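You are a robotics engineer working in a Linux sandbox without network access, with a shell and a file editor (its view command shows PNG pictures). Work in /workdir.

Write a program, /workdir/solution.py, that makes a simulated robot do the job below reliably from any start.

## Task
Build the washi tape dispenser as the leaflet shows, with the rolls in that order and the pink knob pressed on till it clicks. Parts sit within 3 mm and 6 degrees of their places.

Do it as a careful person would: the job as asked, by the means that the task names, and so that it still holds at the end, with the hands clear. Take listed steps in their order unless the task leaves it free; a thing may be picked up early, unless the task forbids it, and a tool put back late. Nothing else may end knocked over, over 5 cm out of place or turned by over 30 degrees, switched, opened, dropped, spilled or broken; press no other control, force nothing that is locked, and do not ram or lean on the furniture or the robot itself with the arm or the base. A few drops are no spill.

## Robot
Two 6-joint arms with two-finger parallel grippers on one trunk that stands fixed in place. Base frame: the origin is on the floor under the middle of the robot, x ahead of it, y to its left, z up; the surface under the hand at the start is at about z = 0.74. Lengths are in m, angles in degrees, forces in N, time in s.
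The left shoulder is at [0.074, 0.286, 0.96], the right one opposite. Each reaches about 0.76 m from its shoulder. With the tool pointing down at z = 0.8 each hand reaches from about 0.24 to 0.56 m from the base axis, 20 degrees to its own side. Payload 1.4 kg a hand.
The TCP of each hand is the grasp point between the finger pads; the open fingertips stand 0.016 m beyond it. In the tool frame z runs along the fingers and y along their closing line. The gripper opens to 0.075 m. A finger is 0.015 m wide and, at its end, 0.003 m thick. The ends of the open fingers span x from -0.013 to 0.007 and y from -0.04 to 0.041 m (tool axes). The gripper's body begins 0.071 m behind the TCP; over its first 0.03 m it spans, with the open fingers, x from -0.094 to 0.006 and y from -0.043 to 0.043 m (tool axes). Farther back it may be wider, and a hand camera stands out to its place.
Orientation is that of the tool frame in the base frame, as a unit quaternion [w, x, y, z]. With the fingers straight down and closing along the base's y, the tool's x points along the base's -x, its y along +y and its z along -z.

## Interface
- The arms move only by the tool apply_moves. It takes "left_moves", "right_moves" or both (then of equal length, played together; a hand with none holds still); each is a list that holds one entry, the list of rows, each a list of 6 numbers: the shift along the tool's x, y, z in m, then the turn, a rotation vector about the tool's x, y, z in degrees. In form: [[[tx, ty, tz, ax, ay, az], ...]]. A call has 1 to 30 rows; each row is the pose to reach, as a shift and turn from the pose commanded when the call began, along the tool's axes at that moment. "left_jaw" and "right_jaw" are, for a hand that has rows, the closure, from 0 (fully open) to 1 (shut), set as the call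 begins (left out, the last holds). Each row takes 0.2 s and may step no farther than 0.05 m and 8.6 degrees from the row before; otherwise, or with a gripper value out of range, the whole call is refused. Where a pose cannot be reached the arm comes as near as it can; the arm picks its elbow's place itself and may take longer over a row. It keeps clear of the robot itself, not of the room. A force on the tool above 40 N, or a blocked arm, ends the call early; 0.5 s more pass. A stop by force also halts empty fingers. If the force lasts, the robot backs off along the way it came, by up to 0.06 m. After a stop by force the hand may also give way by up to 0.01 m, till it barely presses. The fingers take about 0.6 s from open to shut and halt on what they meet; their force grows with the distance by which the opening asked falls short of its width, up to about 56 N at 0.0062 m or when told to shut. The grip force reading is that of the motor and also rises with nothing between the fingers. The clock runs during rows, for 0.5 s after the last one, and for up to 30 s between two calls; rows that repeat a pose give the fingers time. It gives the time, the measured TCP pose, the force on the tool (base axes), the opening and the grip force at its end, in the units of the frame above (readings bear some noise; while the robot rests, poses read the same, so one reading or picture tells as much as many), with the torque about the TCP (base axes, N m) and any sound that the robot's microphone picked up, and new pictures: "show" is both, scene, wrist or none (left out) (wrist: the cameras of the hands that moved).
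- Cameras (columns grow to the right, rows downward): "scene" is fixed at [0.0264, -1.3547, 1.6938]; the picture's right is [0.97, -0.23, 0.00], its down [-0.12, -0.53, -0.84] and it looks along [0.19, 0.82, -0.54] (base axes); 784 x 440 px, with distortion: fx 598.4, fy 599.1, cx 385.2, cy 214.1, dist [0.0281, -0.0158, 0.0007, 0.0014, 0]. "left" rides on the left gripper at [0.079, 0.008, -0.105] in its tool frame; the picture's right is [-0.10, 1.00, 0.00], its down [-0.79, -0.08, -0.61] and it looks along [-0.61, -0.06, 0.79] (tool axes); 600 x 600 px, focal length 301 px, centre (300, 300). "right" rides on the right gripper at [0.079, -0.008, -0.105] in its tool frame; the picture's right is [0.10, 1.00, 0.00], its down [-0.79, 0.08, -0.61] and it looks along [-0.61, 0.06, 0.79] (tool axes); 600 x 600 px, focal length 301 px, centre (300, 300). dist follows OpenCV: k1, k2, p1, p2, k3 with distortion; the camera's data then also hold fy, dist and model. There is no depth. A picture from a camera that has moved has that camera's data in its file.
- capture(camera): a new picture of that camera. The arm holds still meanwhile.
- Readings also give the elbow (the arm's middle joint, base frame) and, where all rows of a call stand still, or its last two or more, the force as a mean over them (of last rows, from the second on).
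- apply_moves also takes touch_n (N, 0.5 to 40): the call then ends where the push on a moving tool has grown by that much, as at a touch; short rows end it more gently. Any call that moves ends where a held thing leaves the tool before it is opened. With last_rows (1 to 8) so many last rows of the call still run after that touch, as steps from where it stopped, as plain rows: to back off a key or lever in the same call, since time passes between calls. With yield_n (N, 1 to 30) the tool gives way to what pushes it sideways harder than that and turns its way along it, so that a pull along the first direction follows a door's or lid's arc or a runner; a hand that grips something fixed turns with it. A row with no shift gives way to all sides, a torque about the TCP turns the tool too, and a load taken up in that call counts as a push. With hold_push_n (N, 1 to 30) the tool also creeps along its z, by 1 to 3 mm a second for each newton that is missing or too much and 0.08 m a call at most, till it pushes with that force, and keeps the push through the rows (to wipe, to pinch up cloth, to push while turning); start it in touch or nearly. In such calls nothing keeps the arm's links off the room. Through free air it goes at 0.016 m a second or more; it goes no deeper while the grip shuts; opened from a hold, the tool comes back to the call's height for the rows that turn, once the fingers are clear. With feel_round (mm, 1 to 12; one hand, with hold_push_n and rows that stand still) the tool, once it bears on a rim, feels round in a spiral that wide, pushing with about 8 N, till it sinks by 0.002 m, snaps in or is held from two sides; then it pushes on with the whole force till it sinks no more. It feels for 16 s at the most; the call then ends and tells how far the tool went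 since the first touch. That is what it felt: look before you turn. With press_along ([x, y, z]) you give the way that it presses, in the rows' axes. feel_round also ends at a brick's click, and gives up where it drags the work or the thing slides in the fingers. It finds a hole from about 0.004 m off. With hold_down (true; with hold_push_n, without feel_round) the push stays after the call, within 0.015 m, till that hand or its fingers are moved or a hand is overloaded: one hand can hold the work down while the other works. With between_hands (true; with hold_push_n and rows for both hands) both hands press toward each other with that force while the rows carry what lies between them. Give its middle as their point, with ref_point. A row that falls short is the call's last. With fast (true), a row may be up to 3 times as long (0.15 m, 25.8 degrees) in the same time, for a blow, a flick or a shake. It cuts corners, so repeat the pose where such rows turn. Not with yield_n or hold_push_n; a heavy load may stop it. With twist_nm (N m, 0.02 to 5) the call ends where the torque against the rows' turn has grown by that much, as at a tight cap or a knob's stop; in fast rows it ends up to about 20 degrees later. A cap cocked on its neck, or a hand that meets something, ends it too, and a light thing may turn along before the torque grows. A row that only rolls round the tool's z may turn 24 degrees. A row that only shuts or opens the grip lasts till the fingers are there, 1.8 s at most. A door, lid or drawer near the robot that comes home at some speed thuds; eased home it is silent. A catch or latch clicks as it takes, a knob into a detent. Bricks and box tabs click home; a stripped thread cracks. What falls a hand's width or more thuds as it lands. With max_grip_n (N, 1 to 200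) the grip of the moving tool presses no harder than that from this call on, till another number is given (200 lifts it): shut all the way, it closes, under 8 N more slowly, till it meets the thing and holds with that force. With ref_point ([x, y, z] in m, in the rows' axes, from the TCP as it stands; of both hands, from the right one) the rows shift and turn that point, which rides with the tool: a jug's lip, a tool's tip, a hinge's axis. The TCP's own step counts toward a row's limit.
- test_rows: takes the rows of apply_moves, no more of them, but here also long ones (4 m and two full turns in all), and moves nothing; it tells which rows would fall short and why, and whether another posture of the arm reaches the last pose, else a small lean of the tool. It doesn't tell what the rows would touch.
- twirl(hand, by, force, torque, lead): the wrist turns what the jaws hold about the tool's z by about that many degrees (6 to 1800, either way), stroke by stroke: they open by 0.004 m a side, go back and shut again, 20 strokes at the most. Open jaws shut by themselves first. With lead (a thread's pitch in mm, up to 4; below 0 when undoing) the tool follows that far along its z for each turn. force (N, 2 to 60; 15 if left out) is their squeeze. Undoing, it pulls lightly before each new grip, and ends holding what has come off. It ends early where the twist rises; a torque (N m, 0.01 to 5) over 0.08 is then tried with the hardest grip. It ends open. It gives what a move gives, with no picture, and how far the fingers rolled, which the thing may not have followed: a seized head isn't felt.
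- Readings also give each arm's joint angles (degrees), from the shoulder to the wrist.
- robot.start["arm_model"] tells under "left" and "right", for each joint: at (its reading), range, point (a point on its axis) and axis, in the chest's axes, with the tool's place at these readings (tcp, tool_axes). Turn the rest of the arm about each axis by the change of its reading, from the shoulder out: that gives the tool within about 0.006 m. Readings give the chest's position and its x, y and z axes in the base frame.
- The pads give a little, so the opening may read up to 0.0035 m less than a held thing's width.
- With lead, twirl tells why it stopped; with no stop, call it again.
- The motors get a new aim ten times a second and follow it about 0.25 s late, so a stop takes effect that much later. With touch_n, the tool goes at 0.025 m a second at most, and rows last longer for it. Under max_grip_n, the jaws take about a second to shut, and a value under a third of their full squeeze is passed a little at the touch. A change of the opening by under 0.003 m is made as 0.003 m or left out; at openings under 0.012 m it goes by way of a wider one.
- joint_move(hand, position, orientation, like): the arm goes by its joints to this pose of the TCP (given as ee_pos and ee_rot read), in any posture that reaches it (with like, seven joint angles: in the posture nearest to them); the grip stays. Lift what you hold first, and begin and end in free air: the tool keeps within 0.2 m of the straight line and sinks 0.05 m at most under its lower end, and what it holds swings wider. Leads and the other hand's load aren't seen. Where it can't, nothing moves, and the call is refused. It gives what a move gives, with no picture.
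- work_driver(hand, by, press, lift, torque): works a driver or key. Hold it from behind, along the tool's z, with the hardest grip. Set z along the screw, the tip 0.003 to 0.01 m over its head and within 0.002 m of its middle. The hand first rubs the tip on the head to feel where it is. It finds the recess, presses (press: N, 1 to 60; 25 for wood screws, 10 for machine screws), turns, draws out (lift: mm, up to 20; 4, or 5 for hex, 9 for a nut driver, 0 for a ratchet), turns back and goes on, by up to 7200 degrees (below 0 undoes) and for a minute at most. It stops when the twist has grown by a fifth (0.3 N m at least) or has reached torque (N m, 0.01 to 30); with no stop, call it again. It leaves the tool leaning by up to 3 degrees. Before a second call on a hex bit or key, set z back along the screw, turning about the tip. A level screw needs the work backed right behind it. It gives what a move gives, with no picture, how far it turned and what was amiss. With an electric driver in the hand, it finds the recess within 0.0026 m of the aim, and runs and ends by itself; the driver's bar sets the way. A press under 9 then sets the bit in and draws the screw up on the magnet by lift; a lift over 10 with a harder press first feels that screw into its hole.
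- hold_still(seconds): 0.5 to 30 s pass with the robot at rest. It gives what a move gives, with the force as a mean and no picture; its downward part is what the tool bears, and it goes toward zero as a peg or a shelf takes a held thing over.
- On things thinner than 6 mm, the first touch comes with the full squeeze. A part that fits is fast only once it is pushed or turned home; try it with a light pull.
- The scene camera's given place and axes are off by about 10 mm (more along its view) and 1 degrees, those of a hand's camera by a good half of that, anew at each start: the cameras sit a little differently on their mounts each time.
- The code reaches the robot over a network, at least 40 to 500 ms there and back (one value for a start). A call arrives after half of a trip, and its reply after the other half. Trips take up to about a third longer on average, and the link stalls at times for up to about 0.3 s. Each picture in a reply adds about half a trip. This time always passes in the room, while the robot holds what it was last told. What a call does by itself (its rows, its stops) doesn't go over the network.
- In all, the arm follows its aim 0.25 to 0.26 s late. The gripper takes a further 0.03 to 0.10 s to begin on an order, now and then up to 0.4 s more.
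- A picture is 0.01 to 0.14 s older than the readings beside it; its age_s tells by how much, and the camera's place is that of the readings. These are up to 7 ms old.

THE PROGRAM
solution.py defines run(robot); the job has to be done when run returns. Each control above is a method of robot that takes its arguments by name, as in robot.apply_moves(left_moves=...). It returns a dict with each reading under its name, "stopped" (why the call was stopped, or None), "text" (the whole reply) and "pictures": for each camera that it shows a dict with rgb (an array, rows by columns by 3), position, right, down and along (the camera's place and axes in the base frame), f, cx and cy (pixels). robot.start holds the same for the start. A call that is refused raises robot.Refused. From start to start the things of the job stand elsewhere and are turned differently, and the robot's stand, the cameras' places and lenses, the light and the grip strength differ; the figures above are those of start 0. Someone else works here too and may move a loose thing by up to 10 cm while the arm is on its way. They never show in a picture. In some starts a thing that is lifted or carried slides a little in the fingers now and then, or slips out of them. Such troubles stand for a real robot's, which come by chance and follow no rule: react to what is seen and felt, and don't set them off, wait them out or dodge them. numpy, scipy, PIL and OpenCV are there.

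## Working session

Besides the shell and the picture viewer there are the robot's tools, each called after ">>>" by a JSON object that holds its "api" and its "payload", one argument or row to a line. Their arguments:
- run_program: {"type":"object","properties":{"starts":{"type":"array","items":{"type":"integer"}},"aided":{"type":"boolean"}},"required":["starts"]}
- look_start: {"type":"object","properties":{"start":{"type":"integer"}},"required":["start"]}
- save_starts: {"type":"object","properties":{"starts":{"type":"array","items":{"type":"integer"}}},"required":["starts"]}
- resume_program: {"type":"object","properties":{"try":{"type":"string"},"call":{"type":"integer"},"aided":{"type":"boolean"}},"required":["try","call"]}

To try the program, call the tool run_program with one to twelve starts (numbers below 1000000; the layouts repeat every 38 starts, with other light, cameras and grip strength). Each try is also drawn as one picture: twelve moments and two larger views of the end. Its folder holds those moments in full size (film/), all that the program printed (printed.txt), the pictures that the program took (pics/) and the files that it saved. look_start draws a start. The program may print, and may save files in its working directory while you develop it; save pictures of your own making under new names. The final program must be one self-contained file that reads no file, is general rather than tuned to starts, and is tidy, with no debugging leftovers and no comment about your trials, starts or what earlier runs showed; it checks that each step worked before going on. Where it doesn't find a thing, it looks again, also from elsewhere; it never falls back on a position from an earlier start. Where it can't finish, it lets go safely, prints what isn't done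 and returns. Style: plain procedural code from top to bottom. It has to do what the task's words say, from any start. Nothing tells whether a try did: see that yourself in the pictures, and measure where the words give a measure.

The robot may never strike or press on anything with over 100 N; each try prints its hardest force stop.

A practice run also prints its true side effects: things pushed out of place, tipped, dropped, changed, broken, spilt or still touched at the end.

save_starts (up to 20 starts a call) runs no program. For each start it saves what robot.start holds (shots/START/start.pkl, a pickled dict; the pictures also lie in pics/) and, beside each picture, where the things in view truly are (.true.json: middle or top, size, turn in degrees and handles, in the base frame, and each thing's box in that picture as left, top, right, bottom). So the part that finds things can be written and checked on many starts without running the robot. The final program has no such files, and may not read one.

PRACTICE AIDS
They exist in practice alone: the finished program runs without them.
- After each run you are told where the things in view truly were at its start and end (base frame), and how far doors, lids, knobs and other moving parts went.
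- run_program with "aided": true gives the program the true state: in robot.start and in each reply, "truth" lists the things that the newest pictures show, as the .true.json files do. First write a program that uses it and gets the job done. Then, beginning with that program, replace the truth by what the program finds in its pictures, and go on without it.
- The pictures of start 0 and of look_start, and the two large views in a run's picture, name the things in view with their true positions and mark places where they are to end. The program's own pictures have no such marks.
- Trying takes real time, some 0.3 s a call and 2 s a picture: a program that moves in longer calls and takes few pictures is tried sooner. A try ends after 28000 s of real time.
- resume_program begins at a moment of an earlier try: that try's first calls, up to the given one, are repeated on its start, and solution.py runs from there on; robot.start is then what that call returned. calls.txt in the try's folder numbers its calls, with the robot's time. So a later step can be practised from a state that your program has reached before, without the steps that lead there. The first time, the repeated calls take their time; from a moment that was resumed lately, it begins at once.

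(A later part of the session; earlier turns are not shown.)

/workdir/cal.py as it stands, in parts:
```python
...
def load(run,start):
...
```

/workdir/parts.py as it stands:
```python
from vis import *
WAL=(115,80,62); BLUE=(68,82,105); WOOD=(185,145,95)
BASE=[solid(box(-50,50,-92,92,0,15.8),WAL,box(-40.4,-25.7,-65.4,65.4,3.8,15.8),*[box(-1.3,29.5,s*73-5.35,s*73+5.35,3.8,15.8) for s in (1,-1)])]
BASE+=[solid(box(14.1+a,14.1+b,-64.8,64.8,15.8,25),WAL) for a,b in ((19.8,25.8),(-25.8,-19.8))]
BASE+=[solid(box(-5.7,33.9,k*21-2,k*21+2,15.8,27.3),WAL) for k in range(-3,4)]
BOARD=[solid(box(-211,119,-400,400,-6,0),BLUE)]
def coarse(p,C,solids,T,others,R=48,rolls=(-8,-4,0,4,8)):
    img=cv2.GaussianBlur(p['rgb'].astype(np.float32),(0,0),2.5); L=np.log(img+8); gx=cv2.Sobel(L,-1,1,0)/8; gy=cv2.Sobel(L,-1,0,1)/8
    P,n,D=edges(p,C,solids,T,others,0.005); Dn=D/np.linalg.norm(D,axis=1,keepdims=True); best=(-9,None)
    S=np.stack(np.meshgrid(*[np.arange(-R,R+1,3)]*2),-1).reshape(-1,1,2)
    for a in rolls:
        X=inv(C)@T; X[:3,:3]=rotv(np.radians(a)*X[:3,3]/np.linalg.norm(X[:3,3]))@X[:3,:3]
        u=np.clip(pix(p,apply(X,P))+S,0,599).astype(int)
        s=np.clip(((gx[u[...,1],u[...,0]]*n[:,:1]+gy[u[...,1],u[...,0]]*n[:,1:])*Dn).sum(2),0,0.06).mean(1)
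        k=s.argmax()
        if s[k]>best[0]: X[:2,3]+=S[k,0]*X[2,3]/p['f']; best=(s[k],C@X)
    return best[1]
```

View /workdir/start0/pics/000_scene.png

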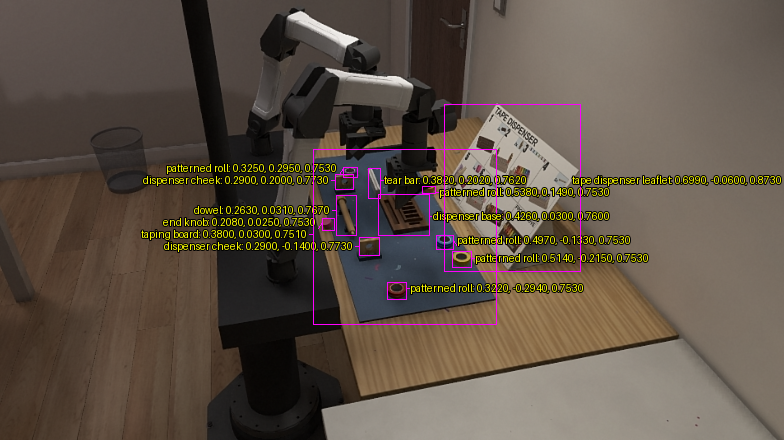

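View /workdir/start0/pics/000_right.png

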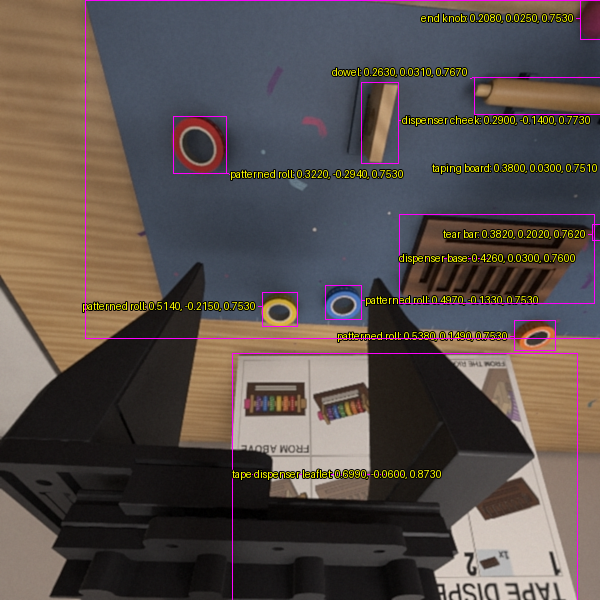

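```bash
cd /workdir; ls shots/0 shots/0/pics; python3 -c "
import json,glob
for f in glob.glob('shots/0/pics/*scene*.true.json'):
    d=json.load(open(f))
    for t in (d if isinstance(d,list) else d.get('things',d)): print(t)
"; cat e.py; cat ba.py; cat fing.py; ls runs; nproc
```

```text
shots/0:
pics
start.pkl

shots/0/pics:
000_left.json
000_left.png
000_left.true.json
000_right.json
000_right.png
000_right.true.json
000_scene.json
000_scene.png
000_scene.true.json
{'name': 'dispenser cheek', 'centre': [0.29, 0.2, 0.773], 'size': [0.01, 0.052, 0.053], 'yaw': -90.0, 'tilt': 0, 'foot_top_z': [0.747, 0.8], 'box': [335, 174, 353, 189]}
{'name': 'dispenser cheek', 'centre': [0.29, -0.14, 0.773], 'size': [0.01, 0.052, 0.053], 'yaw': -90.0, 'tilt': 0, 'foot_top_z': [0.747, 0.8], 'box': [359, 237, 379, 255]}
{'name': 'patterned roll', 'centre': [0.322, -0.294, 0.753], 'size': [0.045, 0.045, 0.015], 'yaw': 170.0, 'tilt': 0, 'foot_top_z': [0.746, 0.761], 'box': [387, 282, 406, 299]}
{'name': 'patterned roll', 'centre': [0.538, 0.149, 0.753], 'size': [0.045, 0.045, 0.015], 'yaw': 106.0, 'tilt': 0, 'foot_top_z': [0.746, 0.761], 'box': [422, 186, 435, 193]}
{'name': 'patterned roll', 'centre': [0.514, -0.215, 0.753], 'size': [0.045, 0.045, 0.015], 'yaw': -54.0, 'tilt': 0, 'foot_top_z': [0.746, 0.761], 'box': [452, 251, 471, 267]}
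{'name': 'patterned roll', 'centre': [0.483, 0.283, 0.753], 'size': [0.045, 0.045, 0.015], 'yaw': -63.0, 'tilt': 0, 'foot_top_z': [0.746, 0.761]}
{'name': 'patterned roll', 'centre': [0.497, -0.133, 0.753], 'size': [0.045, 0.045, 0.015], 'yaw': -130.0, 'tilt': 0, 'foot_top_z': [0.746, 0.761], 'box': [436, 235, 453, 249]}
{'name': 'patterned roll', 'centre': [0.325, 0.295, 0.753], 'size': [0.045, 0.045, 0.015], 'yaw': 110.0, 'tilt': 0, 'foot_top_z': [0.746, 0.761], 'box': [343, 167, 357, 177]}
{'name': 'dowel', 'centre': [0.263, 0.031, 0.767], 'size': [0.029, 0.029, 0.185], 'yaw': 0.0, 'tilt': 90, 'foot_top_z': [0.75, 0.784], 'box': [336, 195, 356, 235]}
{'name': 'tear bar', 'centre': [0.382, 0.202, 0.762], 'size': [0.13, 0.014, 0.033], 'yaw': 88.0, 'tilt': 0, 'foot_top_z': [0.746, 0.779], 'box': [368, 168, 380, 198]}
{'name': 'end knob', 'centre': [0.208, 0.025, 0.753], 'size': [0.029, 0.029, 0.018], 'yaw': 154.0, 'tilt': 20, 'foot_top_z': [0.738, 0.768], 'box': [322, 218, 334, 230]}
{'name': 'taping board', 'centre': [0.38, 0.03, 0.751], 'size': [0.8, 0.33, 0.023], 'yaw': -90.0, 'tilt': 0, 'foot_top_z': [0.74, 0.763], 'box': [313, 149, 496, 324]}
{'name': 'dispenser base', 'centre': [0.426, 0.03, 0.76], 'size': [0.184, 0.1, 0.028], 'yaw': -90.0, 'tilt': 0, 'foot_top_z': [0.746, 0.774], 'box': [378, 194, 429, 235]}
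{'name': 'tape dispenser leaflet', 'centre': [0.699, -0.06, 0.873], 'size': [0.42, 0.193, 0.265], 'yaw': -86.0, 'tilt': 0, 'foot_top_z': [0.74, 1.005], 'box': [444, 104, 580, 271]}
exec(open('/workdir/dev.py').read())
from vis import *
import time
WAL=(115,80,62); BLUE=(68,82,105)
G0=dict(hx=50,hy=92,zt=18,ax=14,mx=15.8,my=73,mw=5.4,md=10,sx=-34,sw=7.5,sl=65.4,sd=10,pl=19,rw=25,zr=26,zd=28,pitch=21,dw=2,ry=65)
def base(g):
    g=type('o',(),g); S=[solid(box(-g.hx,g.hx,-g.hy,g.hy,0,g.zt),WAL,box(g.sx-g.sw,g.sx+g.sw,-g.sl,g.sl,g.zt-g.sd,g.zt),*[box(g.ax-g.mx,g.ax+g.mx,s*g.my-g.mw,s*g.my+g.mw,g.zt-g.md,g.zt) for s in (1,-1)])]
    S+=[solid(box(g.ax+a,g.ax+b,-g.ry,g.ry,g.zt,g.zr),WAL) for a,b in ((g.pl,g.rw),(-g.rw,-g.pl))]
    S+=[solid(box(g.ax-g.pl,g.ax+g.pl,k*g.pitch-g.dw,k*g.pitch+g.dw,g.zt,g.zd),WAL) for k in range(-3,4)]
    return S
BOARD=[solid(box(-211,119,-400,400,-6,0),BLUE)]
if __name__=='__main__':
  B=pose(p=[0.426,0.13,0.746]); ims=[]; out={}
  for k in range(14):
    d=pickle.load(open(f'runs/004_start5/s{k:03d}.pkl','rb')); p=d['pic']; C=cam_pose(p)
    # coarse shift search
    img=cv2.GaussianBlur(p['rgb'].astype(np.float32),(0,0),2.5); L=np.log(img+8); gx=cv2.Sobel(L,-1,1,0)/8; gy=cv2.Sobel(L,-1,0,1)/8
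    P,n,D=edges(p,C,base(G0),B,[(BOARD,B)],0.004); uv=pix(p,apply(inv(C)@B,P)); Dn=D/np.linalg.norm(D,axis=1,keepdims=True)
    best=(-9,)
    for dx in range(-50,51,3):
      for dy in range(-50,51,3):
        u=np.clip(uv+[dx,dy],0,599).astype(int); s=np.clip(((gx[u[:,1],u[:,0]]*n[:,:1]+gy[u[:,1],u[:,0]]*n[:,1:])*Dn).sum(1),0,0.08).mean()
        best=max(best,(s,dx,dy))
    X=inv(C)@B; X[:2,3]+=np.array(best[1:])*X[2,3]/p['f']
    t=time.time(); r=fit(p,C,base(G0),B,[(BOARD,B)],[.02]*3+[.1]*3,(16,10,6,3),T=C@X)
    Ct=B@inv(r['T'])@C; out[k]=Ct
    print(k,best[1:],round(time.time()-t,2),round(r['share'],2),r['n'],round(r['rms'],2),(untwist(inv(C)@Ct)*([1000]*3+[57.3]*3)).round(1))
    ims.append(draw(p,C,r,1)[::-1,::-1][150:])
  pickle.dump(out,open('/tmp/cams.pkl','wb'))
  cv2.imwrite('v/m.jpg',np.vstack([np.hstack(ims[i:i+3]) for i in (0,3,6)]))
exec(open('/workdir/dev.py').read())
from vis import *
from scipy.spatial import cKDTree
def geomfit(model,g,free,views,sigma,iters=4,reaches=(6,3),gap=0.00151,verbose=True):
    """views: dict(pic,C,T,T0,others)"""
    g=dict(g)
    for it in range(iters):
        A=np.eye(len(free))*0.3; b=np.zeros(len(free)); sh=[]
        for v in views:
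            pic,C=v['pic'],v['C']; sg=v.get('sigma',sigma)
            m=(lambda g:model(g,v)) if model.__code__.co_argcount==2 else model
            r=fit(pic,C,m(g),v.get('T0',v['T']),v['others'],sg,reaches,T=v['T'],gap=gap); v['r']=r
            if 'P' not in r: continue
            X=inv(C)@r['T']; eye=inv(X)[:3,3]; v['T']=r['T']; sh.append((round(r['share'],2),round(r['rms'],2)))
            P0=outline(m(g),eye,gap)[0]; dd,idx=cKDTree(P0).query(r['P'])
            Jp=jac(pic,X,r['P'],r['nn']); Jg=[]
            for k in free:
                g2=dict(g); g2[k]+=1e-5; P1=outline(m(g2),eye,gap)[0]
                Jg.append((Jp[:,:3]*(P1-P0)[idx]).sum(1)/1e-5 if len(P1)==len(P0) else 0*dd)
            Jg=np.array(Jg).T; e=((r['at']-pix(pic,apply(X,r['P'])))*r['nn']).sum(1); w=(r['w']>0)/(1+(e/1.5)**2)
            H=Jp.T@(Jp*w[:,None])+np.diag(1/np.array(sg)**2); K=Jg.T@(Jp*w[:,None])
            A+=Jg.T@(Jg*w[:,None])-K@np.linalg.solve(H,K.T); b+=Jg.T@(w*e)-K@np.linalg.solve(H,Jp.T@(w*e))
        d=np.linalg.solve(A,b)
        for k,x in zip(free,d): g[k]+=x
    if verbose:
        print(sh); print({k:(round(float(g[k]),2),round(float(s),2)) for k,s in zip(free,np.sqrt(np.diag(np.linalg.inv(A))))})
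    return g
exec(open('/workdir/ba.py').read())
from parts import *
DARK=(30,30,30)
F0=dict(xt0=-4,xt1=6,t0=2.5,z1=-5,t1=7,xf1=6,z2=-45,t2=24,xf2=6,z3=-62,t3=27,xf3=6,xb=-54,y0=0,yb=0,zr=-60,ry=45,xr=6)
def fingers(g,v):
    g=type('o',(),g); w=v['w']*500; S=[]; xb1=g.xt0+(g.xb-g.xt0)*(16-g.z1)/56; yb1=g.y0+(g.yb-g.y0)*(16-g.z1)/56
    for s in (1,-1):
        mid=[(xb1,yb1,g.z1),(g.xf1,yb1,g.z1),(g.xf1,g.t1,g.z1),(xb1,g.t1,g.z1)]
        for pts in ([(g.xt0,g.y0,16),(g.xt1,g.y0,16),(g.xt1,g.t0,16),(g.xt0,g.t0,16)]+mid, mid+[(g.xb,g.yb,-40),(g.xb,20,-40),(g.xf2,g.t2,g.z2),(g.xf3,g.t3,g.z3),(g.xf3,5,g.z3),(g.xb,20,-62),(g.xb,3,-62)]):
            S.append(solid(hull([(x,s*(y+w),z) for x,y,z in pts]),DARK,shade=0))
    s=v['s']; S.append(solid(box(-40,g.xr,*sorted([s*(w+26),s*(w-g.ry)]),-68,g.zr),DARK,shade=0))
    return S
BODY=[solid(box(-94,6,-43,43,-101,-63),DARK,shade=0)]
def mkview(p,r,h):
    T=pose(mat(r[h+'_ee_rot']),r[h+'_ee_pos']); C=inv(T)@cam_pose(p)
    return dict(pic=p,C=C,T=np.eye(4),T0=np.eye(4),w=r[h+'_gripper_width'],s=1 if h=='left' else -1,others=[])
if __name__=='__main__':
    views=[]
    for run,ks in (('005_start12',[26,28,29,59,61,62]),('005_start2',[26,28,29,60,62,63])):
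        for k in ks:
            d=pickle.load(open(f'runs/{run}/s{k:03d}.pkl','rb')); views.append(mkview(d['pic'],d['read'],d['hand']))
    for s in range(0,16):
        st=pickle.load(open(f'shots/{s}/start.pkl','rb'))
        for h in('left','right'): views.append(mkview(st['pictures'][h],st,h))
    for v in views:
        v['T']=coarse(v['pic'],v['C'],fingers(F0,v)+BODY,np.eye(4),[],rolls=(0,))
        v['T']=fit(v['pic'],v['C'],fingers(F0,v)+BODY,np.eye(4),[],[.006]*3+[.01]*3,(24,16,10),T=v['T'])['T']
        v['others']=[(BODY,v['T'])]
    g=F0
    for rr in ((12,),(6,),(4,)):
        g=geomfit(fingers,g,list(F0),views,[.006]*3+[.01]*3,3,rr,verbose=rr==(4,))
        for v in views: v['others']=[(BODY,v['T'])]
    X=np.array([untwist(inv(v['C'])@inv(v['T'])@v['C'])*([1000]*3+[57.3]*3) for v in views]); print(X[:12].round(1)); print(X[12:].mean(0),X[12:].std(0))
    pickle.dump(g,open('/tmp/F.pkl','wb'))
    cv2.imwrite('v/m.jpg',np.vstack([np.hstack([draw(v['pic'],v['C'],v['r'],1)[::-1,::-1][80:380] for v in vv]) for vv in (views[0:3],views[3:6],views[12:15])]))
003_start0
004_start5
005_start12
005_start2
2
```

```bash
cd /workdir; python3 -c "
import pickle,numpy as np,json,glob
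np.set_printoptions(precision=4,suppress=True,linewidth=170)
st=pickle.load(open('shots/0/start.pkl','rb'))
print(st.keys())
for h in ('left','right'):
    m=st['arm_model'][h]
    for k in m: print(h,k,m[k])
p=st['pictures']['left']; print({k:v for k,v in p.items() if k!='rgb'})
L={}
for s in range(38):
    T={}
    for f in glob.glob(f'shots/{s}/pics/*.true.json'):
        d=json.load(open(f))
        for t in (d if isinstance(d,list) else d['things']): T[(t['name'],tuple(t['centre']))]=t
    L[s]=list(T.values())
    g=lambda n:[t for t in L[s] if t['name']==n]
    B=np.array(g('dispenser base')[0]['centre'])
    f=lambda n:[(*(int(round(x*1000)) for x in t['centre'][:2]),int(t['yaw']),t['tilt']) for t in g(n)]
    lf=g('tape dispenser leaflet')
    print(s,B[:2],len(g('patterned roll')),'leaf',f('tape dispenser leaflet'),'bar',f('tear bar'),'knob',f('end knob'),'rollx',max(t['centre'][0] for t in g('patterned roll')),min(t['centre'][0] for t in g('patterned roll')))
pickle.dump(L,open('/workdir/layouts.pkl','wb'))
"
```

```text
dict_keys(['stopped', 'text', 'clock', 'left_ee_pos', 'left_ee_rot', 'left_contact_force', 'left_torque', 'left_gripper_width', 'left_grasp_force', 'left_joint angles', 'left_elbow', 'right_ee_pos', 'right_ee_rot', 'right_contact_force', 'right_torque', 'right_gripper_width', 'right_grasp_force', 'right_joint angles', 'right_elbow', 'chest position', 'chest axes', 'pictures', 'arm_model'])
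left at [44.58, 17.9, 0.0, 86.8, 74.96, 90.15, 44.43]
left range [[-148.0, 173.0], [-88.0, 118.0], [0.0, 0.0], [2.0, 175.0], [-88.0, 88.0], [2.0, 178.0], [-118.0, 118.0]]
left point [[0.06, 0.3, -0.0409], [0.0742, 0.2859, 0.0], [0.0742, 0.2859, 0.0], [0.132, 0.229, 0.2512], [0.3117, 0.052, 0.2471], [0.3401, 0.024, 0.1733], [0.3122, 0.0516, 0.1378]]
left axis [[0.0, 0.0, -1.0], [0.7018, 0.7123, 0.0], [0.0, 0.0, 0.0], [0.7018, 0.7123, 0.0], [0.7018, 0.7123, 0.0], [0.7123, -0.7018, 0.0059], [-0.006, 0.0023, 1.0]]
left slides [False, False, False, False, False, False, False]
left tcp [0.269, 0.0514, 0.0065]
left tool_axes [[-1.0, 0.0025, -0.006], [0.0025, 1.0, -0.0023], [0.006, -0.0023, -1.0]]
right at [16.21, 13.46, 0.0, 92.66, 73.78, 89.69, 16.18]
right range [[-148.0, 173.0], [-88.0, 118.0], [0.0, 0.0], [2.0, 175.0], [-88.0, 88.0], [2.0, 178.0], [-118.0, 118.0]]
right point [[0.06, -0.3, -0.0409], [0.0792, -0.2944, 0.0], [0.0792, -0.2944, 0.0], [0.1382, -0.2772, 0.2567], [0.3802, -0.2069, 0.2463], [0.4183, -0.1958, 0.1724], [0.3804, -0.2067, 0.137]]
right axis [[0.0, 0.0, 1.0], [-0.2792, 0.9602, 0.0], [0.0, 0.0, 0.0], [-0.2792, 0.9602, 0.0], [-0.2792, 0.9602, 0.0], [-0.9602, -0.2792, -0.0016], [0.0, 0.0057, -1.0]]
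right slides [False, False, False, False, False, False, False]
right tcp [0.3364, -0.2059, 0.006]
right tool_axes [[-1.0, -0.0006, 0.0], [-0.0006, 1.0, 0.0057], [0.0, 0.0057, -1.0]]
{'position': array([0.1894, 0.0597, 1.0702]), 'right': array([ 0.0994,  0.9951, -0.0023]), 'down': array([ 0.782 , -0.0767,  0.6185]), 'along': array([ 0.6153, -0.0633, -0.7858]), 'f': 301.3, 'cx': 300.0, 'cy': 300.0, 'age_s': 0.03}
0 [0.426 0.03 ] 6 leaf [(699, -60, -86, 0)] bar [(382, 202, 88, 0)] knob [(208, 25, 154, 20)] rollx 0.538 0.322
1 [0.526 0.08 ] 6 leaf [] bar [(425, 80, -90, 0)] knob [(631, 5, 28, 0)] rollx 0.571 0.325
2 [0.476 0.08 ] 6 leaf [] bar [(375, 80, -90, 0)] knob [(570, -213, 129, 0)] rollx 0.577 0.257
3 [ 0.526 -0.02 ] 6 leaf [] bar [(535, -192, -100, 0)] knob [(373, -325, -177, 0)] rollx 0.639 0.448Traceback (most recent call last):
  File "<string>", line 18, in <module>
    B=np.array(g('dispenser base')[0]['centre'])
               ~~~~~~~~~~~~~~~~~~~^^^
IndexError: list index out of range
```

```bash
cd /workdir; python3 -c "
import pickle,numpy as np,json,glob,os
L={}
for s in range(38):
    T={}
    for f in glob.glob(f'shots/{s}/pics/*.true.json')+glob.glob(f'shots/{s+38}/pics/*.true.json'):
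        d=json.load(open(f))
        for t in (d if isinstance(d,list) else d['things']): T[(t['name'],tuple(np.round(t['centre'],2)))]=t
    L[s]=list(T.values())
    g=lambda n:[t for t in L[s] if t['name']==n]
    f=lambda n:[(*(int(round(x*1000)) for x in t['centre'][:2]),int(t['yaw']),t['tilt']) for t in g(n)]
    print(s,f('dispenser base'),len(g('patterned roll')),len(g('dispenser cheek')),'leaf',f('tape dispenser leaflet'),'bar',f('tear bar'),'knob',f('end knob'),'rollx',max(t['centre'][0] for t in g('patterned roll')),min(t['centre'][0] for t in g('patterned roll')))
pickle.dump(L,open('/workdir/layouts.pkl','wb'))
"; ls runs/005_start2 | grep -v '^s0' ; cat runs/005_start2/*.json 2>/dev/null | head -c 600
```

```text
0 [(426, 30, -90, 0)] 6 2 leaf [(699, -60, -86, 0)] bar [(382, 202, 89, 0)] knob [(208, 25, 154, 20)] rollx 0.538 0.322
1 [(526, 80, -90, 0)] 6 2 leaf [] bar [(425, 80, -90, 0)] knob [(631, 5, 28, 0)] rollx 0.571 0.325
2 [(476, 80, -90, 0)] 6 2 leaf [] bar [(375, 80, -90, 0)] knob [(570, -213, 129, 0)] rollx 0.577 0.257
3 [(526, -20, -90, 0)] 6 2 leaf [] bar [(535, -192, -100, 0)] knob [(373, -325, -177, 0)] rollx 0.639 0.448
4 [] 6 2 leaf [] bar [(373, -319, 51, 0)] knob [(366, -83, -178, 0)] rollx 0.674 0.37
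5 [(426, 130, -90, 0)] 6 2 leaf [(670, 115, -91, 0)] bar [(325, 130, -90, 0)] knob [(294, -134, -105, 0)] rollx 0.538 0.205
6 [(426, -20, -90, 0)] 6 2 leaf [] bar [(192, 6, -91, 90)] knob [(235, -181, -90, 0)] rollx 0.523 0.241
7 [(526, -70, -90, 0)] 6 2 leaf [] bar [(281, -192, -109, 98)] knob [(570, -239, 57, 0)] rollx 0.638 0.372
8 [(576, 130, -90, 0)] 6 2 leaf [] bar [(475, 130, -90, 0)] knob [(465, -2, -133, 0)] rollx 0.64 0.391
9 [(526, -20, -90, 0)] 6 2 leaf [] bar [(350, -150, -168, 0)] knob [(619, -206, -24, 0)] rollx 0.628 0.307
10 [(526, 130, -90, 0)] 6 2 leaf [] bar [(374, -91, 173, 0)] knob [(619, 5, -176, 0)] rollx 0.637 0.471
11 [(476, 80, -90, 0)] 6 2 leaf [] bar [(377, 140, 113, 0)] knob [(471, -235, 83, 0)] rollx 0.571 0.252
12 [(476, -20, -90, 0)] 6 2 leaf [] bar [(304, 108, -9, 0)] knob [(587, -89, 26, 0)] rollx 0.539 0.274
13 [(426, -20, -90, 0)] 6 2 leaf [] bar [(533, -292, 16, 0)] knob [(342, -363, 144, 0)] rollx 0.537 0.231
14 [(576, 130, -90, 0)] 6 2 leaf [] bar [(485, 190, 95, 0)] knob [(360, 165, 161, 22)] rollx 0.678 0.4
15 [(476, 80, -90, 0)] 6 2 leaf [(730, 153, -85, 0)] bar [(391, -47, 178, 0)] knob [(256, 4, -114, 18)] rollx 0.55 0.377
16 [(526, 30, -90, 0)] 6 2 leaf [] bar [(423, 85, -105, 0)] knob [(336, -186, 167, 0)] rollx 0.625 0.337
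17 [(476, 30, -90, 0)] 6 2 leaf [] bar [(224, -220, 63, 98)] knob [(318, -321, -58, 0)] rollx 0.586 0.35
18 [(476, 80, -90, 0)] 6 2 leaf [] bar [(404, 303, 93, 0)] knob [(261, -183, 48, 23)] rollx 0.589 0.3
19 [(476, 80, -90, 0)] 6 2 leaf [(713, 65, -89, 0)] bar [(235, 227, 96, 90)] knob [(429, -43, 3, 0)] rollx 0.547 0.255
20 [(476, 30, -90, 0)] 6 2 leaf [] bar [(468, -141, -147, 0)] knob [(573, -43, 43, 0)] rollx 0.578 0.312
21 [(476, 30, -90, 0)] 6 2 leaf [] bar [(579, 211, 148, 0)] knob [(290, -186, -47, 0)] rollx 0.526 0.266
22 [(476, 30, -90, 0)] 6 2 leaf [] bar [(400, 112, 93, 0)] knob [(302, -287, -107, 0)] rollx 0.581 0.269
23 [] 6 2 leaf [] bar [(520, 158, 103, 0)] knob [(468, -234, -42, 0)] rollx 0.736 0.433
24 [(576, 130, -90, 0)] 6 2 leaf [] bar [(456, 80, 88, 0)] knob [(377, -95, -178, 0)] rollx 0.69 0.452
25 [] 6 2 leaf [] bar [(517, 111, 119, 0)] knob [(513, -264, -76, 0)] rollx 0.675 0.399
26 [(526, 130, -90, 0)] 6 2 leaf [] bar [(305, 158, 88, 0)] knob [(375, -195, 25, 0)] rollx 0.634 0.43
27 [(476, 80, -90, 0)] 6 2 leaf [] bar [(576, 233, -32, 0)] knob [(552, -172, 16, 0)] rollx 0.586 0.297
28 [(426, 80, -90, 0)] 6 2 leaf [(698, 26, -90, 0)] bar [(217, -186, 65, 0)] knob [(221, -67, 75, 0)] rollx 0.52 0.317
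29 [] 6 2 leaf [] bar [(737, 83, -71, 0)] knob [(547, -374, 162, 0)] rollx 0.735 0.412
30 [(476, 80, -90, 0)] 6 2 leaf [] bar [(578, 14, -89, 0)] knob [(548, -103, 23, 0)] rollx 0.502 0.254
31 [(476, -70, -90, 0)] 6 2 leaf [] bar [(582, -91, 87, 0)] knob [(549, -242, 3, 0)] rollx 0.435 0.255
32 [(476, -20, -90, 0)] 6 2 leaf [] bar [(491, 108, -11, 0)] knob [(587, -274, 127, 0)] rollx 0.569 0.272
33 [(526, 80, -90, 0)] 6 2 leaf [(773, 216, -91, 0)] bar [(394, 327, 56, 0)] knob [(451, -95, 107, 0)] rollx 0.622 0.381
34 [(576, -20, -90, 0)] 6 2 leaf [] bar [(542, -247, 142, 0)] knob [(632, -174, 124, 0)] rollx 0.607 0.353
35 [(476, -20, -90, 0)] 6 2 leaf [] bar [(525, 98, 5, 0)] knob [(566, -228, -107, 0)] rollx 0.475 0.257
36 [(476, -20, -90, 0)] 6 2 leaf [] bar [(400, 102, 93, 0)] knob [(273, -359, -47, 0)] rollx 0.586 0.448
37 [(526, -20, -90, 0)] 6 2 leaf [] bar [(638, -76, -108, 0)] knob [(611, -276, 33, 0)] rollx 0.596 0.339
calls.txt
film
film.png
pics
printed.txt
solution.py
```

```bash
cd /workdir; python3 -c "
import pickle,numpy as np
L=pickle.load(open('layouts.pkl','rb'))
for s in (4,23,25,29,8,14,24,34):
    print(s)
    for t in L[s]:
        c=np.array(t['centre']); d=min(np.hypot(c[0]-.06,c[1]-.3),np.hypot(c[0]-.06,c[1]+.3))
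        if t['name'] in('patterned roll','tear bar','end knob','taping board','dispenser base'): print('  ',t['name'][-5:],t['centre'],t['yaw'],t['tilt'],round(d,3))
"
```

```text
4
    roll [0.516, -0.343, 0.753] -116.0 0 0.458
    roll [0.408, 0.255, 0.753] -117.0 0 0.351
    roll [0.634, -0.395, 0.753] 175.0 0 0.582
    roll [0.636, 0.288, 0.753] -84.0 0 0.576
    roll [0.674, -0.057, 0.753] 143.0 0 0.66
    roll [0.37, 0.134, 0.753] -157.0 0 0.352
   r bar [0.373, -0.319, 0.762] 51.0 0 0.314
    knob [0.366, -0.083, 0.755] -178.0 0 0.375
23
    roll [0.561, -0.187, 0.753] -62.0 0 0.514
    roll [0.565, 0.446, 0.753] -137.0 0 0.526
    roll [0.619, -0.27, 0.753] 7.0 0 0.56
    roll [0.72, 0.106, 0.753] 118.0 0 0.688
    roll [0.433, -0.166, 0.753] 33.0 0 0.396
    roll [0.736, 0.304, 0.753] 133.0 0 0.676
   r bar [0.52, 0.158, 0.762] 103.0 0 0.481
    knob [0.468, -0.234, 0.755] -42.0 0 0.413
25
    roll [0.675, -0.17, 0.753] 119.0 0 0.629
    roll [0.399, 0.198, 0.753] -102.0 0 0.354
    roll [0.487, -0.386, 0.753] -130.0 0 0.436
    roll [0.443, 0.279, 0.753] -8.0 0 0.384
    roll [0.633, -0.326, 0.753] -4.0 0 0.574
    roll [0.601, 0.242, 0.753] -125.0 0 0.544
   r bar [0.517, 0.111, 0.762] 119.0 0 0.495
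    knob [0.513, -0.264, 0.755] -76.0 0 0.454
29
    roll [0.412, -0.317, 0.753] 129.0 15 0.352
    roll [0.466, 0.27, 0.753] 161.0 0 0.407
    roll [0.564, -0.228, 0.753] -139.0 0 0.509
    roll [0.735, 0.254, 0.753] -8.0 0 0.677
    roll [0.525, 0.075, 0.753] -116.0 0 0.517
    roll [0.616, 0.283, 0.753] 131.0 0 0.556
   r bar [0.737, 0.083, 0.762] -71.0 0 0.711
    knob [0.547, -0.374, 0.755] 162.0 0 0.493
8
    roll [0.64, -0.158, 0.753] -16.0 0 0.597
    roll [0.623, 0.338, 0.753] 71.0 0 0.564
    roll [0.507, -0.195, 0.753] 72.0 0 0.459
    roll [0.391, 0.392, 0.753] -125.0 0 0.344
    roll [0.41, -0.185, 0.753] 59.0 0 0.368
    roll [0.468, 0.485, 0.753] 57.0 0 0.448
   r bar [0.475, 0.13, 0.762] -90.0 0 0.448
    knob [0.465, -0.002, 0.755] -133.0 0 0.503
   board [0.53, 0.13, 0.751] -90.0 0 0.5
    base [0.576, 0.13, 0.76] -90.0 0 0.543
14
    roll [0.639, -0.199, 0.753] 79.0 0 0.588
    roll [0.533, 0.302, 0.753] 135.0 0 0.473
    roll [0.642, -0.075, 0.753] -154.0 0 0.624
    roll [0.678, 0.308, 0.753] -160.0 0 0.618
    roll [0.512, -0.069, 0.753] -94.0 0 0.508
    roll [0.4, 0.378, 0.753] -132.0 0 0.349
   r bar [0.485, 0.19, 0.762] 95.0 0 0.439
    knob [0.36, 0.165, 0.754] 161.0 22 0.329
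   board [0.53, 0.13, 0.751] -90.0 0 0.5
    base [0.576, 0.13, 0.76] -90.0 0 0.543
24
    roll [0.687, -0.037, 0.753] 107.0 0 0.68
    roll [0.452, 0.45, 0.753] 133.0 0 0.42
    roll [0.514, -0.2, 0.753] -86.0 0 0.465
    roll [0.656, 0.407, 0.753] 46.0 0 0.606
    roll [0.664, -0.136, 0.753] 128.0 0 0.626
    roll [0.69, 0.33, 0.753] -97.0 0 0.631
   r bar [0.456, 0.08, 0.762] 88.0 0 0.453
    knob [0.377, -0.095, 0.755] -178.0 0 0.378
   board [0.53, 0.13, 0.751] -90.0 0 0.5
    base [0.576, 0.13, 0.76] -90.0 0 0.543
34
    roll [0.607, -0.347, 0.753] 80.0 0 0.549
    roll [0.571, 0.299, 0.753] -73.0 0 0.511
    roll [0.488, -0.381, 0.753] -20.0 0 0.436
    roll [0.555, 0.125, 0.753] 36.0 0 0.525
    roll [0.353, -0.096, 0.751] 22.0 10 0.357
    roll [0.412, 0.197, 0.753] -171.0 0 0.367
   r bar [0.542, -0.247, 0.762] 142.0 0 0.485
    knob [0.632, -0.174, 0.755] 124.0 0 0.586
   board [0.53, -0.02, 0.751] -90.0 0 0.547
    base [0.576, -0.02, 0.76] -90.0 0 0.587
```

>>> {"api": "look_start", "payload": {
  "start": 29
}}

```text
clock: 0.0
left_ee_pos: [0.29, 0.4203, 0.9867]
left_ee_rot: [0.002, -0.001, 1.0, 0.006]
left_contact_force: [0.8, -0.5, -1.2]
left_torque: [-0.01, -0.01, 0.0]
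left_gripper_width: 0.0749
left_grasp_force: 0.0
left_joint angles: [-23.4, 5.5, 0.0, 97.2, 76.8, 90.6, -23.3]
left_elbow: [0.102, 0.318, 1.2229]
right_ee_pos: [0.2273, -0.498, 1.0292]
right_ee_rot: [0.001, 0.001, 1.0, -0.008]
right_contact_force: [-0.6, -0.5, 0.2]
right_torque: [0.01, 0.01, 0.02]
right_gripper_width: 0.0749
right_grasp_force: 0.0
right_joint angles: [-42.8, 4.0, 0.0, 89.2, 86.1, 90.6, -42.7]
right_elbow: [0.0881, -0.326, 1.223]
chest position: [-0.0, 0.0001, 0.9599]
chest axes: [[1.0, 0.0, 0.0], [0.0, 1.0, 0.0], [0.0, 0.0, 1.0]]
pictures: runs/006_start29/pics/000_scene.png, runs/006_start29/pics/000_right.png, runs/006_start29/pics/000_left.png
```

View /workdir/runs/006_start29/pics/000_scene.png

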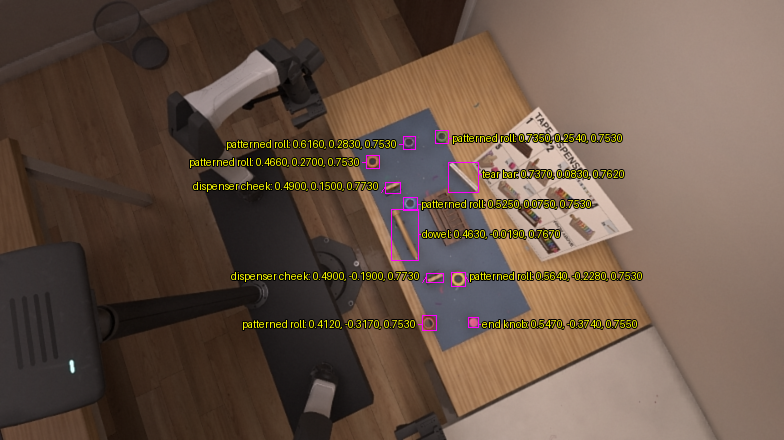

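```bash
cd /workdir; python3 -c "
import pickle,numpy as np
L=pickle.load(open('layouts.pkl','rb'))
for s in (4,23,25,29):
    print(s,[t['centre'] for t in L[s] if t['name'] in('dispenser cheek','dowel')])
"; cat runs/005_start2/printed.txt | tail -5 | cut -c1-300
```

```text
4 [[0.44, 0.1, 0.773], [0.44, -0.24, 0.773], [0.413, -0.069, 0.767]]
23 [[0.49, 0.25, 0.773], [0.49, -0.09, 0.773], [0.463, 0.081, 0.767]]
25 [[0.44, 0.1, 0.773], [0.44, -0.24, 0.773], [0.413, -0.069, 0.767]]
29 [[0.49, 0.15, 0.773], [0.49, -0.19, 0.773], [0.463, -0.019, 0.767]]
TEXT ["right joints allow a turn about the tool's z of: [140.0, -100.0]", 'stops so far: 4, the hardest at 40 N']
TEXT ["right joints allow a turn about the tool's z of: [170.0, -70.0]", 'stops so far: 4, the hardest at 40 N']
TEXT ["right joints allow a turn about the tool's z of: [180.0, -60.0]", 'stops so far: 4, the hardest at 40 N']
TEXT ["right joints allow a turn about the tool's z of: [50.0, -190.0]", 'stops so far: 4, the hardest at 40 N']
TEXT ["right joints allow a turn about the tool's z of: [100.0, -140.0]", 'stops so far: 4, the hardest at 40 N']
```

```bash
mkdir -p /workdir/src /workdir/old && cd /workdir && cp solution.py old/solution_collect.py && cat > src/a_math.py <<'EOF'
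"""Builds the washi tape dispenser: cheeks, rolls, dowel, knob and tear bar, in the leaflet's order."""
import cv2
import numpy as np
from scipy.optimize import least_squares
from scipy.spatial import ConvexHull
from scipy.spatial.transform import Rotation

MM = 1e-3
DEG = np.pi / 180
HANDS = ("left", "right")
SIDE = {"left": 1, "right": -1}
OTHER = {"left": "right", "right": "left"}


# ---------------------------------------------------------------- poses (4 x 4, also in stacks)

def shift(x=0.0, y=0.0, z=0.0):
    x, y, z = np.broadcast_arrays(x, y, z)
    T = np.tile(np.eye(4), x.shape + (1, 1))
    T[..., :3, 3] = np.stack([x, y, z], -1)
    return T


def turn(axis, angle):
    i, j = (axis + 1) % 3, (axis + 2) % 3
    T = np.tile(np.eye(4), np.shape(angle) + (1, 1))
    T[..., i, i] = T[..., j, j] = np.cos(angle)
    T[..., j, i] = np.sin(angle)
    T[..., i, j] = -np.sin(angle)
    return T


def rx(degrees):
    return turn(0, np.asarray(degrees) * DEG)


def ry(degrees):
    return turn(1, np.asarray(degrees) * DEG)


def rz(degrees):
    return turn(2, np.asarray(degrees) * DEG)


def inv(T):
    return np.linalg.inv(T)


def pose(x):
    """Pose from a shift and a rotation vector."""
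    T = shift(*x[:3])
    T[:3, :3] = Rotation.from_rotvec(x[3:]).as_matrix()
    return T


def unpose(T):
    return np.concatenate([T[..., :3, 3], Rotation.from_matrix(T[..., :3, :3]).as_rotvec()], -1)


def carry(T, points):
    return points @ np.swapaxes(T[..., :3, :3], -1, -2) + T[..., None, :3, 3]


def products(A, B):
    """Every pose of A times every pose of B."""
    return (A.reshape(-1, 1, 4, 4) @ B.reshape(1, -1, 4, 4)).reshape(-1, 4, 4)


def between(A, B, n):
    """n poses on the straight way from A to B, B being the last."""
    x = unpose(inv(A) @ B)
    return np.array([A @ pose(x * k / n) for k in range(1, n + 1)])


# ---------------------------------------------------------------- arms

UPPER_ARM, FOREARM, ELBOW_BEND = 0.264, 0.25224, 13.76 * DEG
SHOULDER_OUT, WRIST_LINK, TCP_FROM_WRIST = 0.02, 0.074, np.array([0.044, 0, 0.1663])
LOW = np.array([-140, -88, 22, -88, -88, -118]) * DEG
HIGH = np.array([140, 118, 175, 88, 88, 118]) * DEG
DOWN = ry(180)

arms = {}


def links(q):
    """Elbow, forearm's end, wrist and tool for joint angles q, seen from the arm's foot."""
    q = np.moveaxis(q, -1, 0)
    elbow = turn(2, q[0]) @ shift(SHOULDER_OUT) @ turn(1, q[1]) @ shift(z=UPPER_ARM)
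    forearm = elbow @ turn(1, q[2] - ELBOW_BEND) @ shift(z=FOREARM)
    wrist = forearm @ turn(1, q[3] + ELBOW_BEND) @ shift(z=WRIST_LINK) @ DOWN
    return elbow, forearm, wrist, wrist @ turn(0, q[4]) @ turn(2, q[5]) @ DOWN @ shift(*TCP_FROM_WRIST)


def angles(T):
    """Joint angles that put the tool at T, seen from the arm's foot."""
    w = T[..., :3, 3] - T[..., :3, :3] @ TCP_FROM_WRIST
    swing = np.arctan2(w[..., 1], w[..., 0])
    R = turn(2, -swing) @ T @ DOWN
    pitch = np.arctan2(R[..., 0, 2], R[..., 2, 2])
    out = np.hypot(w[..., 0], w[..., 1]) - SHOULDER_OUT + WRIST_LINK * np.sin(pitch)
    up = w[..., 2] + WRIST_LINK * np.cos(pitch)
    bend = np.arccos(np.clip((out**2 + up**2 - UPPER_ARM**2 - FOREARM**2) / (2 * UPPER_ARM * FOREARM), -1, 1))
    lift = np.arctan2(out, up) - np.arctan2(FOREARM * np.sin(bend), UPPER_ARM + FOREARM * np.cos(bend))
    return np.stack([swing, lift, bend + ELBOW_BEND, pitch + np.pi - lift - bend - ELBOW_BEND,
                     np.arcsin(np.clip(-R[..., 1, 2], -1, 1)), np.arctan2(R[..., 1, 0], R[..., 1, 1])], -1)
EOF
cat > /tmp/t.py <<'EOF'
exec(open('/workdir/src/a_math.py').read())
import pickle,glob
np.set_printoptions(precision=3,suppress=True,linewidth=170)
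E=[]
for f in sorted(glob.glob('/workdir/runs/005_start*/s0*.pkl')):
    d=pickle.load(open(f,'rb')); r=d['read']; h=d['hand']; s=SIDE[h]
    w,x,y,z=r[h+'_ee_rot']; T=shift(*r[h+'_ee_pos']); T[:3,:3]=Rotation.from_quat([x,y,z,w]).as_matrix()
    F=shift(0.06,0.3*s,0.96); q=angles(inv(F)@T); j=np.array(r[h+'_joint angles'])
    jj=np.array([-s*j[0],j[1],j[3],j[4],s*(j[5]-90),s*j[6]])
    E.append(np.r_[q/DEG-jj,unpose(inv(T)@F@links(q)[3])*1000,unpose(inv(T)@F@links(jj*DEG)[3])[:3]*1000,((F@links(q)[0])[:3,3]-r[h+'_elbow'])*1000])
E=np.array(E); print(E.mean(0),E.std(0),abs(E).max(0),sep='\n')
EOF
python3 /tmp/t.py
```

```text
[ 0.008  0.001  0.017 -0.018 -0.013  0.002 -0.    -0.     0.    -0.    -0.     0.    -0.034 -0.044 -0.047  0.031  0.032  0.065]
[0.036 0.083 0.156 0.132 0.059 0.08  0.    0.    0.    0.    0.    0.    0.286 0.24  0.251 0.365 0.346 0.384]
[0.083 0.422 0.795 0.458 0.137 0.302 0.    0.    0.    0.    0.    0.    0.685 0.753 0.663 0.931 0.796 1.545]
```

```bash
cd /workdir && cat > solution.py <<'EOF'
exec(open('/workdir/src/a_math.py').read())
import pickle
def run(robot):
    rng=np.random.default_rng(0); log=[]
    def tcp(r,h):
        w,x,y,z=r[h+'_ee_rot']; T=shift(*r[h+'_ee_pos']); T[:3,:3]=Rotation.from_quat([x,y,z,w]).as_matrix(); return T
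    r=robot.start
    for h in HANDS:
        F=shift(0.06,0.3*SIDE[h],0.96); cmd=tcp(r,h)
        x,y,z,w=Rotation.from_matrix(cmd[:3,:3]).as_quat()
        try:
            r=robot.joint_move(hand=h,position=cmd[:3,3].tolist(),orientation=[w,x,y,z]); print(r['text'])
        except robot.Refused as e: print('refused',e)
        qc=angles(inv(F)@cmd)
        def go(q,hold=1):
            nonlocal cmd,qc,r
            n=1
            while True:
                Ts=F@links(np.linspace(qc,q,n+1))[3]; d=unpose(inv(Ts[:-1])@Ts[1:])
                if np.linalg.norm(d[:,:3],axis=1).max()<0.045 and np.linalg.norm(d[:,3:],axis=1).max()<8*DEG: break
                n+=1
            rows=(unpose(inv(cmd)@Ts[1:])/([1]*3+[DEG]*3)).tolist(); rows+=rows[-1:]*hold
            r=robot.apply_moves(**{h+'_moves':[rows]}); cmd=Ts[-1]; qc=q
            if r['stopped']: print(r['text'])
            log.append(dict(h=h,qc=q,q=angles(inv(F)@tcp(r,h)),j=r[h+'_joint angles'],f=r[h+'_contact_force'],t=r[h+'_torque'],clock=r['clock'],hold=hold))
        for T in (shift(0.42,0.32*SIDE[h],0.92)@ry(-15)@DOWN, shift(0.6,0.3*SIDE[h],0.9)@ry(-50)@rx(20)@DOWN):
            q0=angles(inv(F)@T); go(q0)
            for k in range(12): go(q0+rng.uniform(-2.5,2.5,6)*DEG,k%3)
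            q=q0.copy()
            for d in [0.15]*10+[-0.15]*14:
                q=q+d*DEG*np.array([1,1,-1,1,2,2]); go(q)
        go(angles(inv(F)@shift(0.27,0.45*SIDE[h],0.97)@DOWN))
    print(r['text'])
    pickle.dump(log,open('log.pkl','wb'))
EOF
```

```text
(no output)
```

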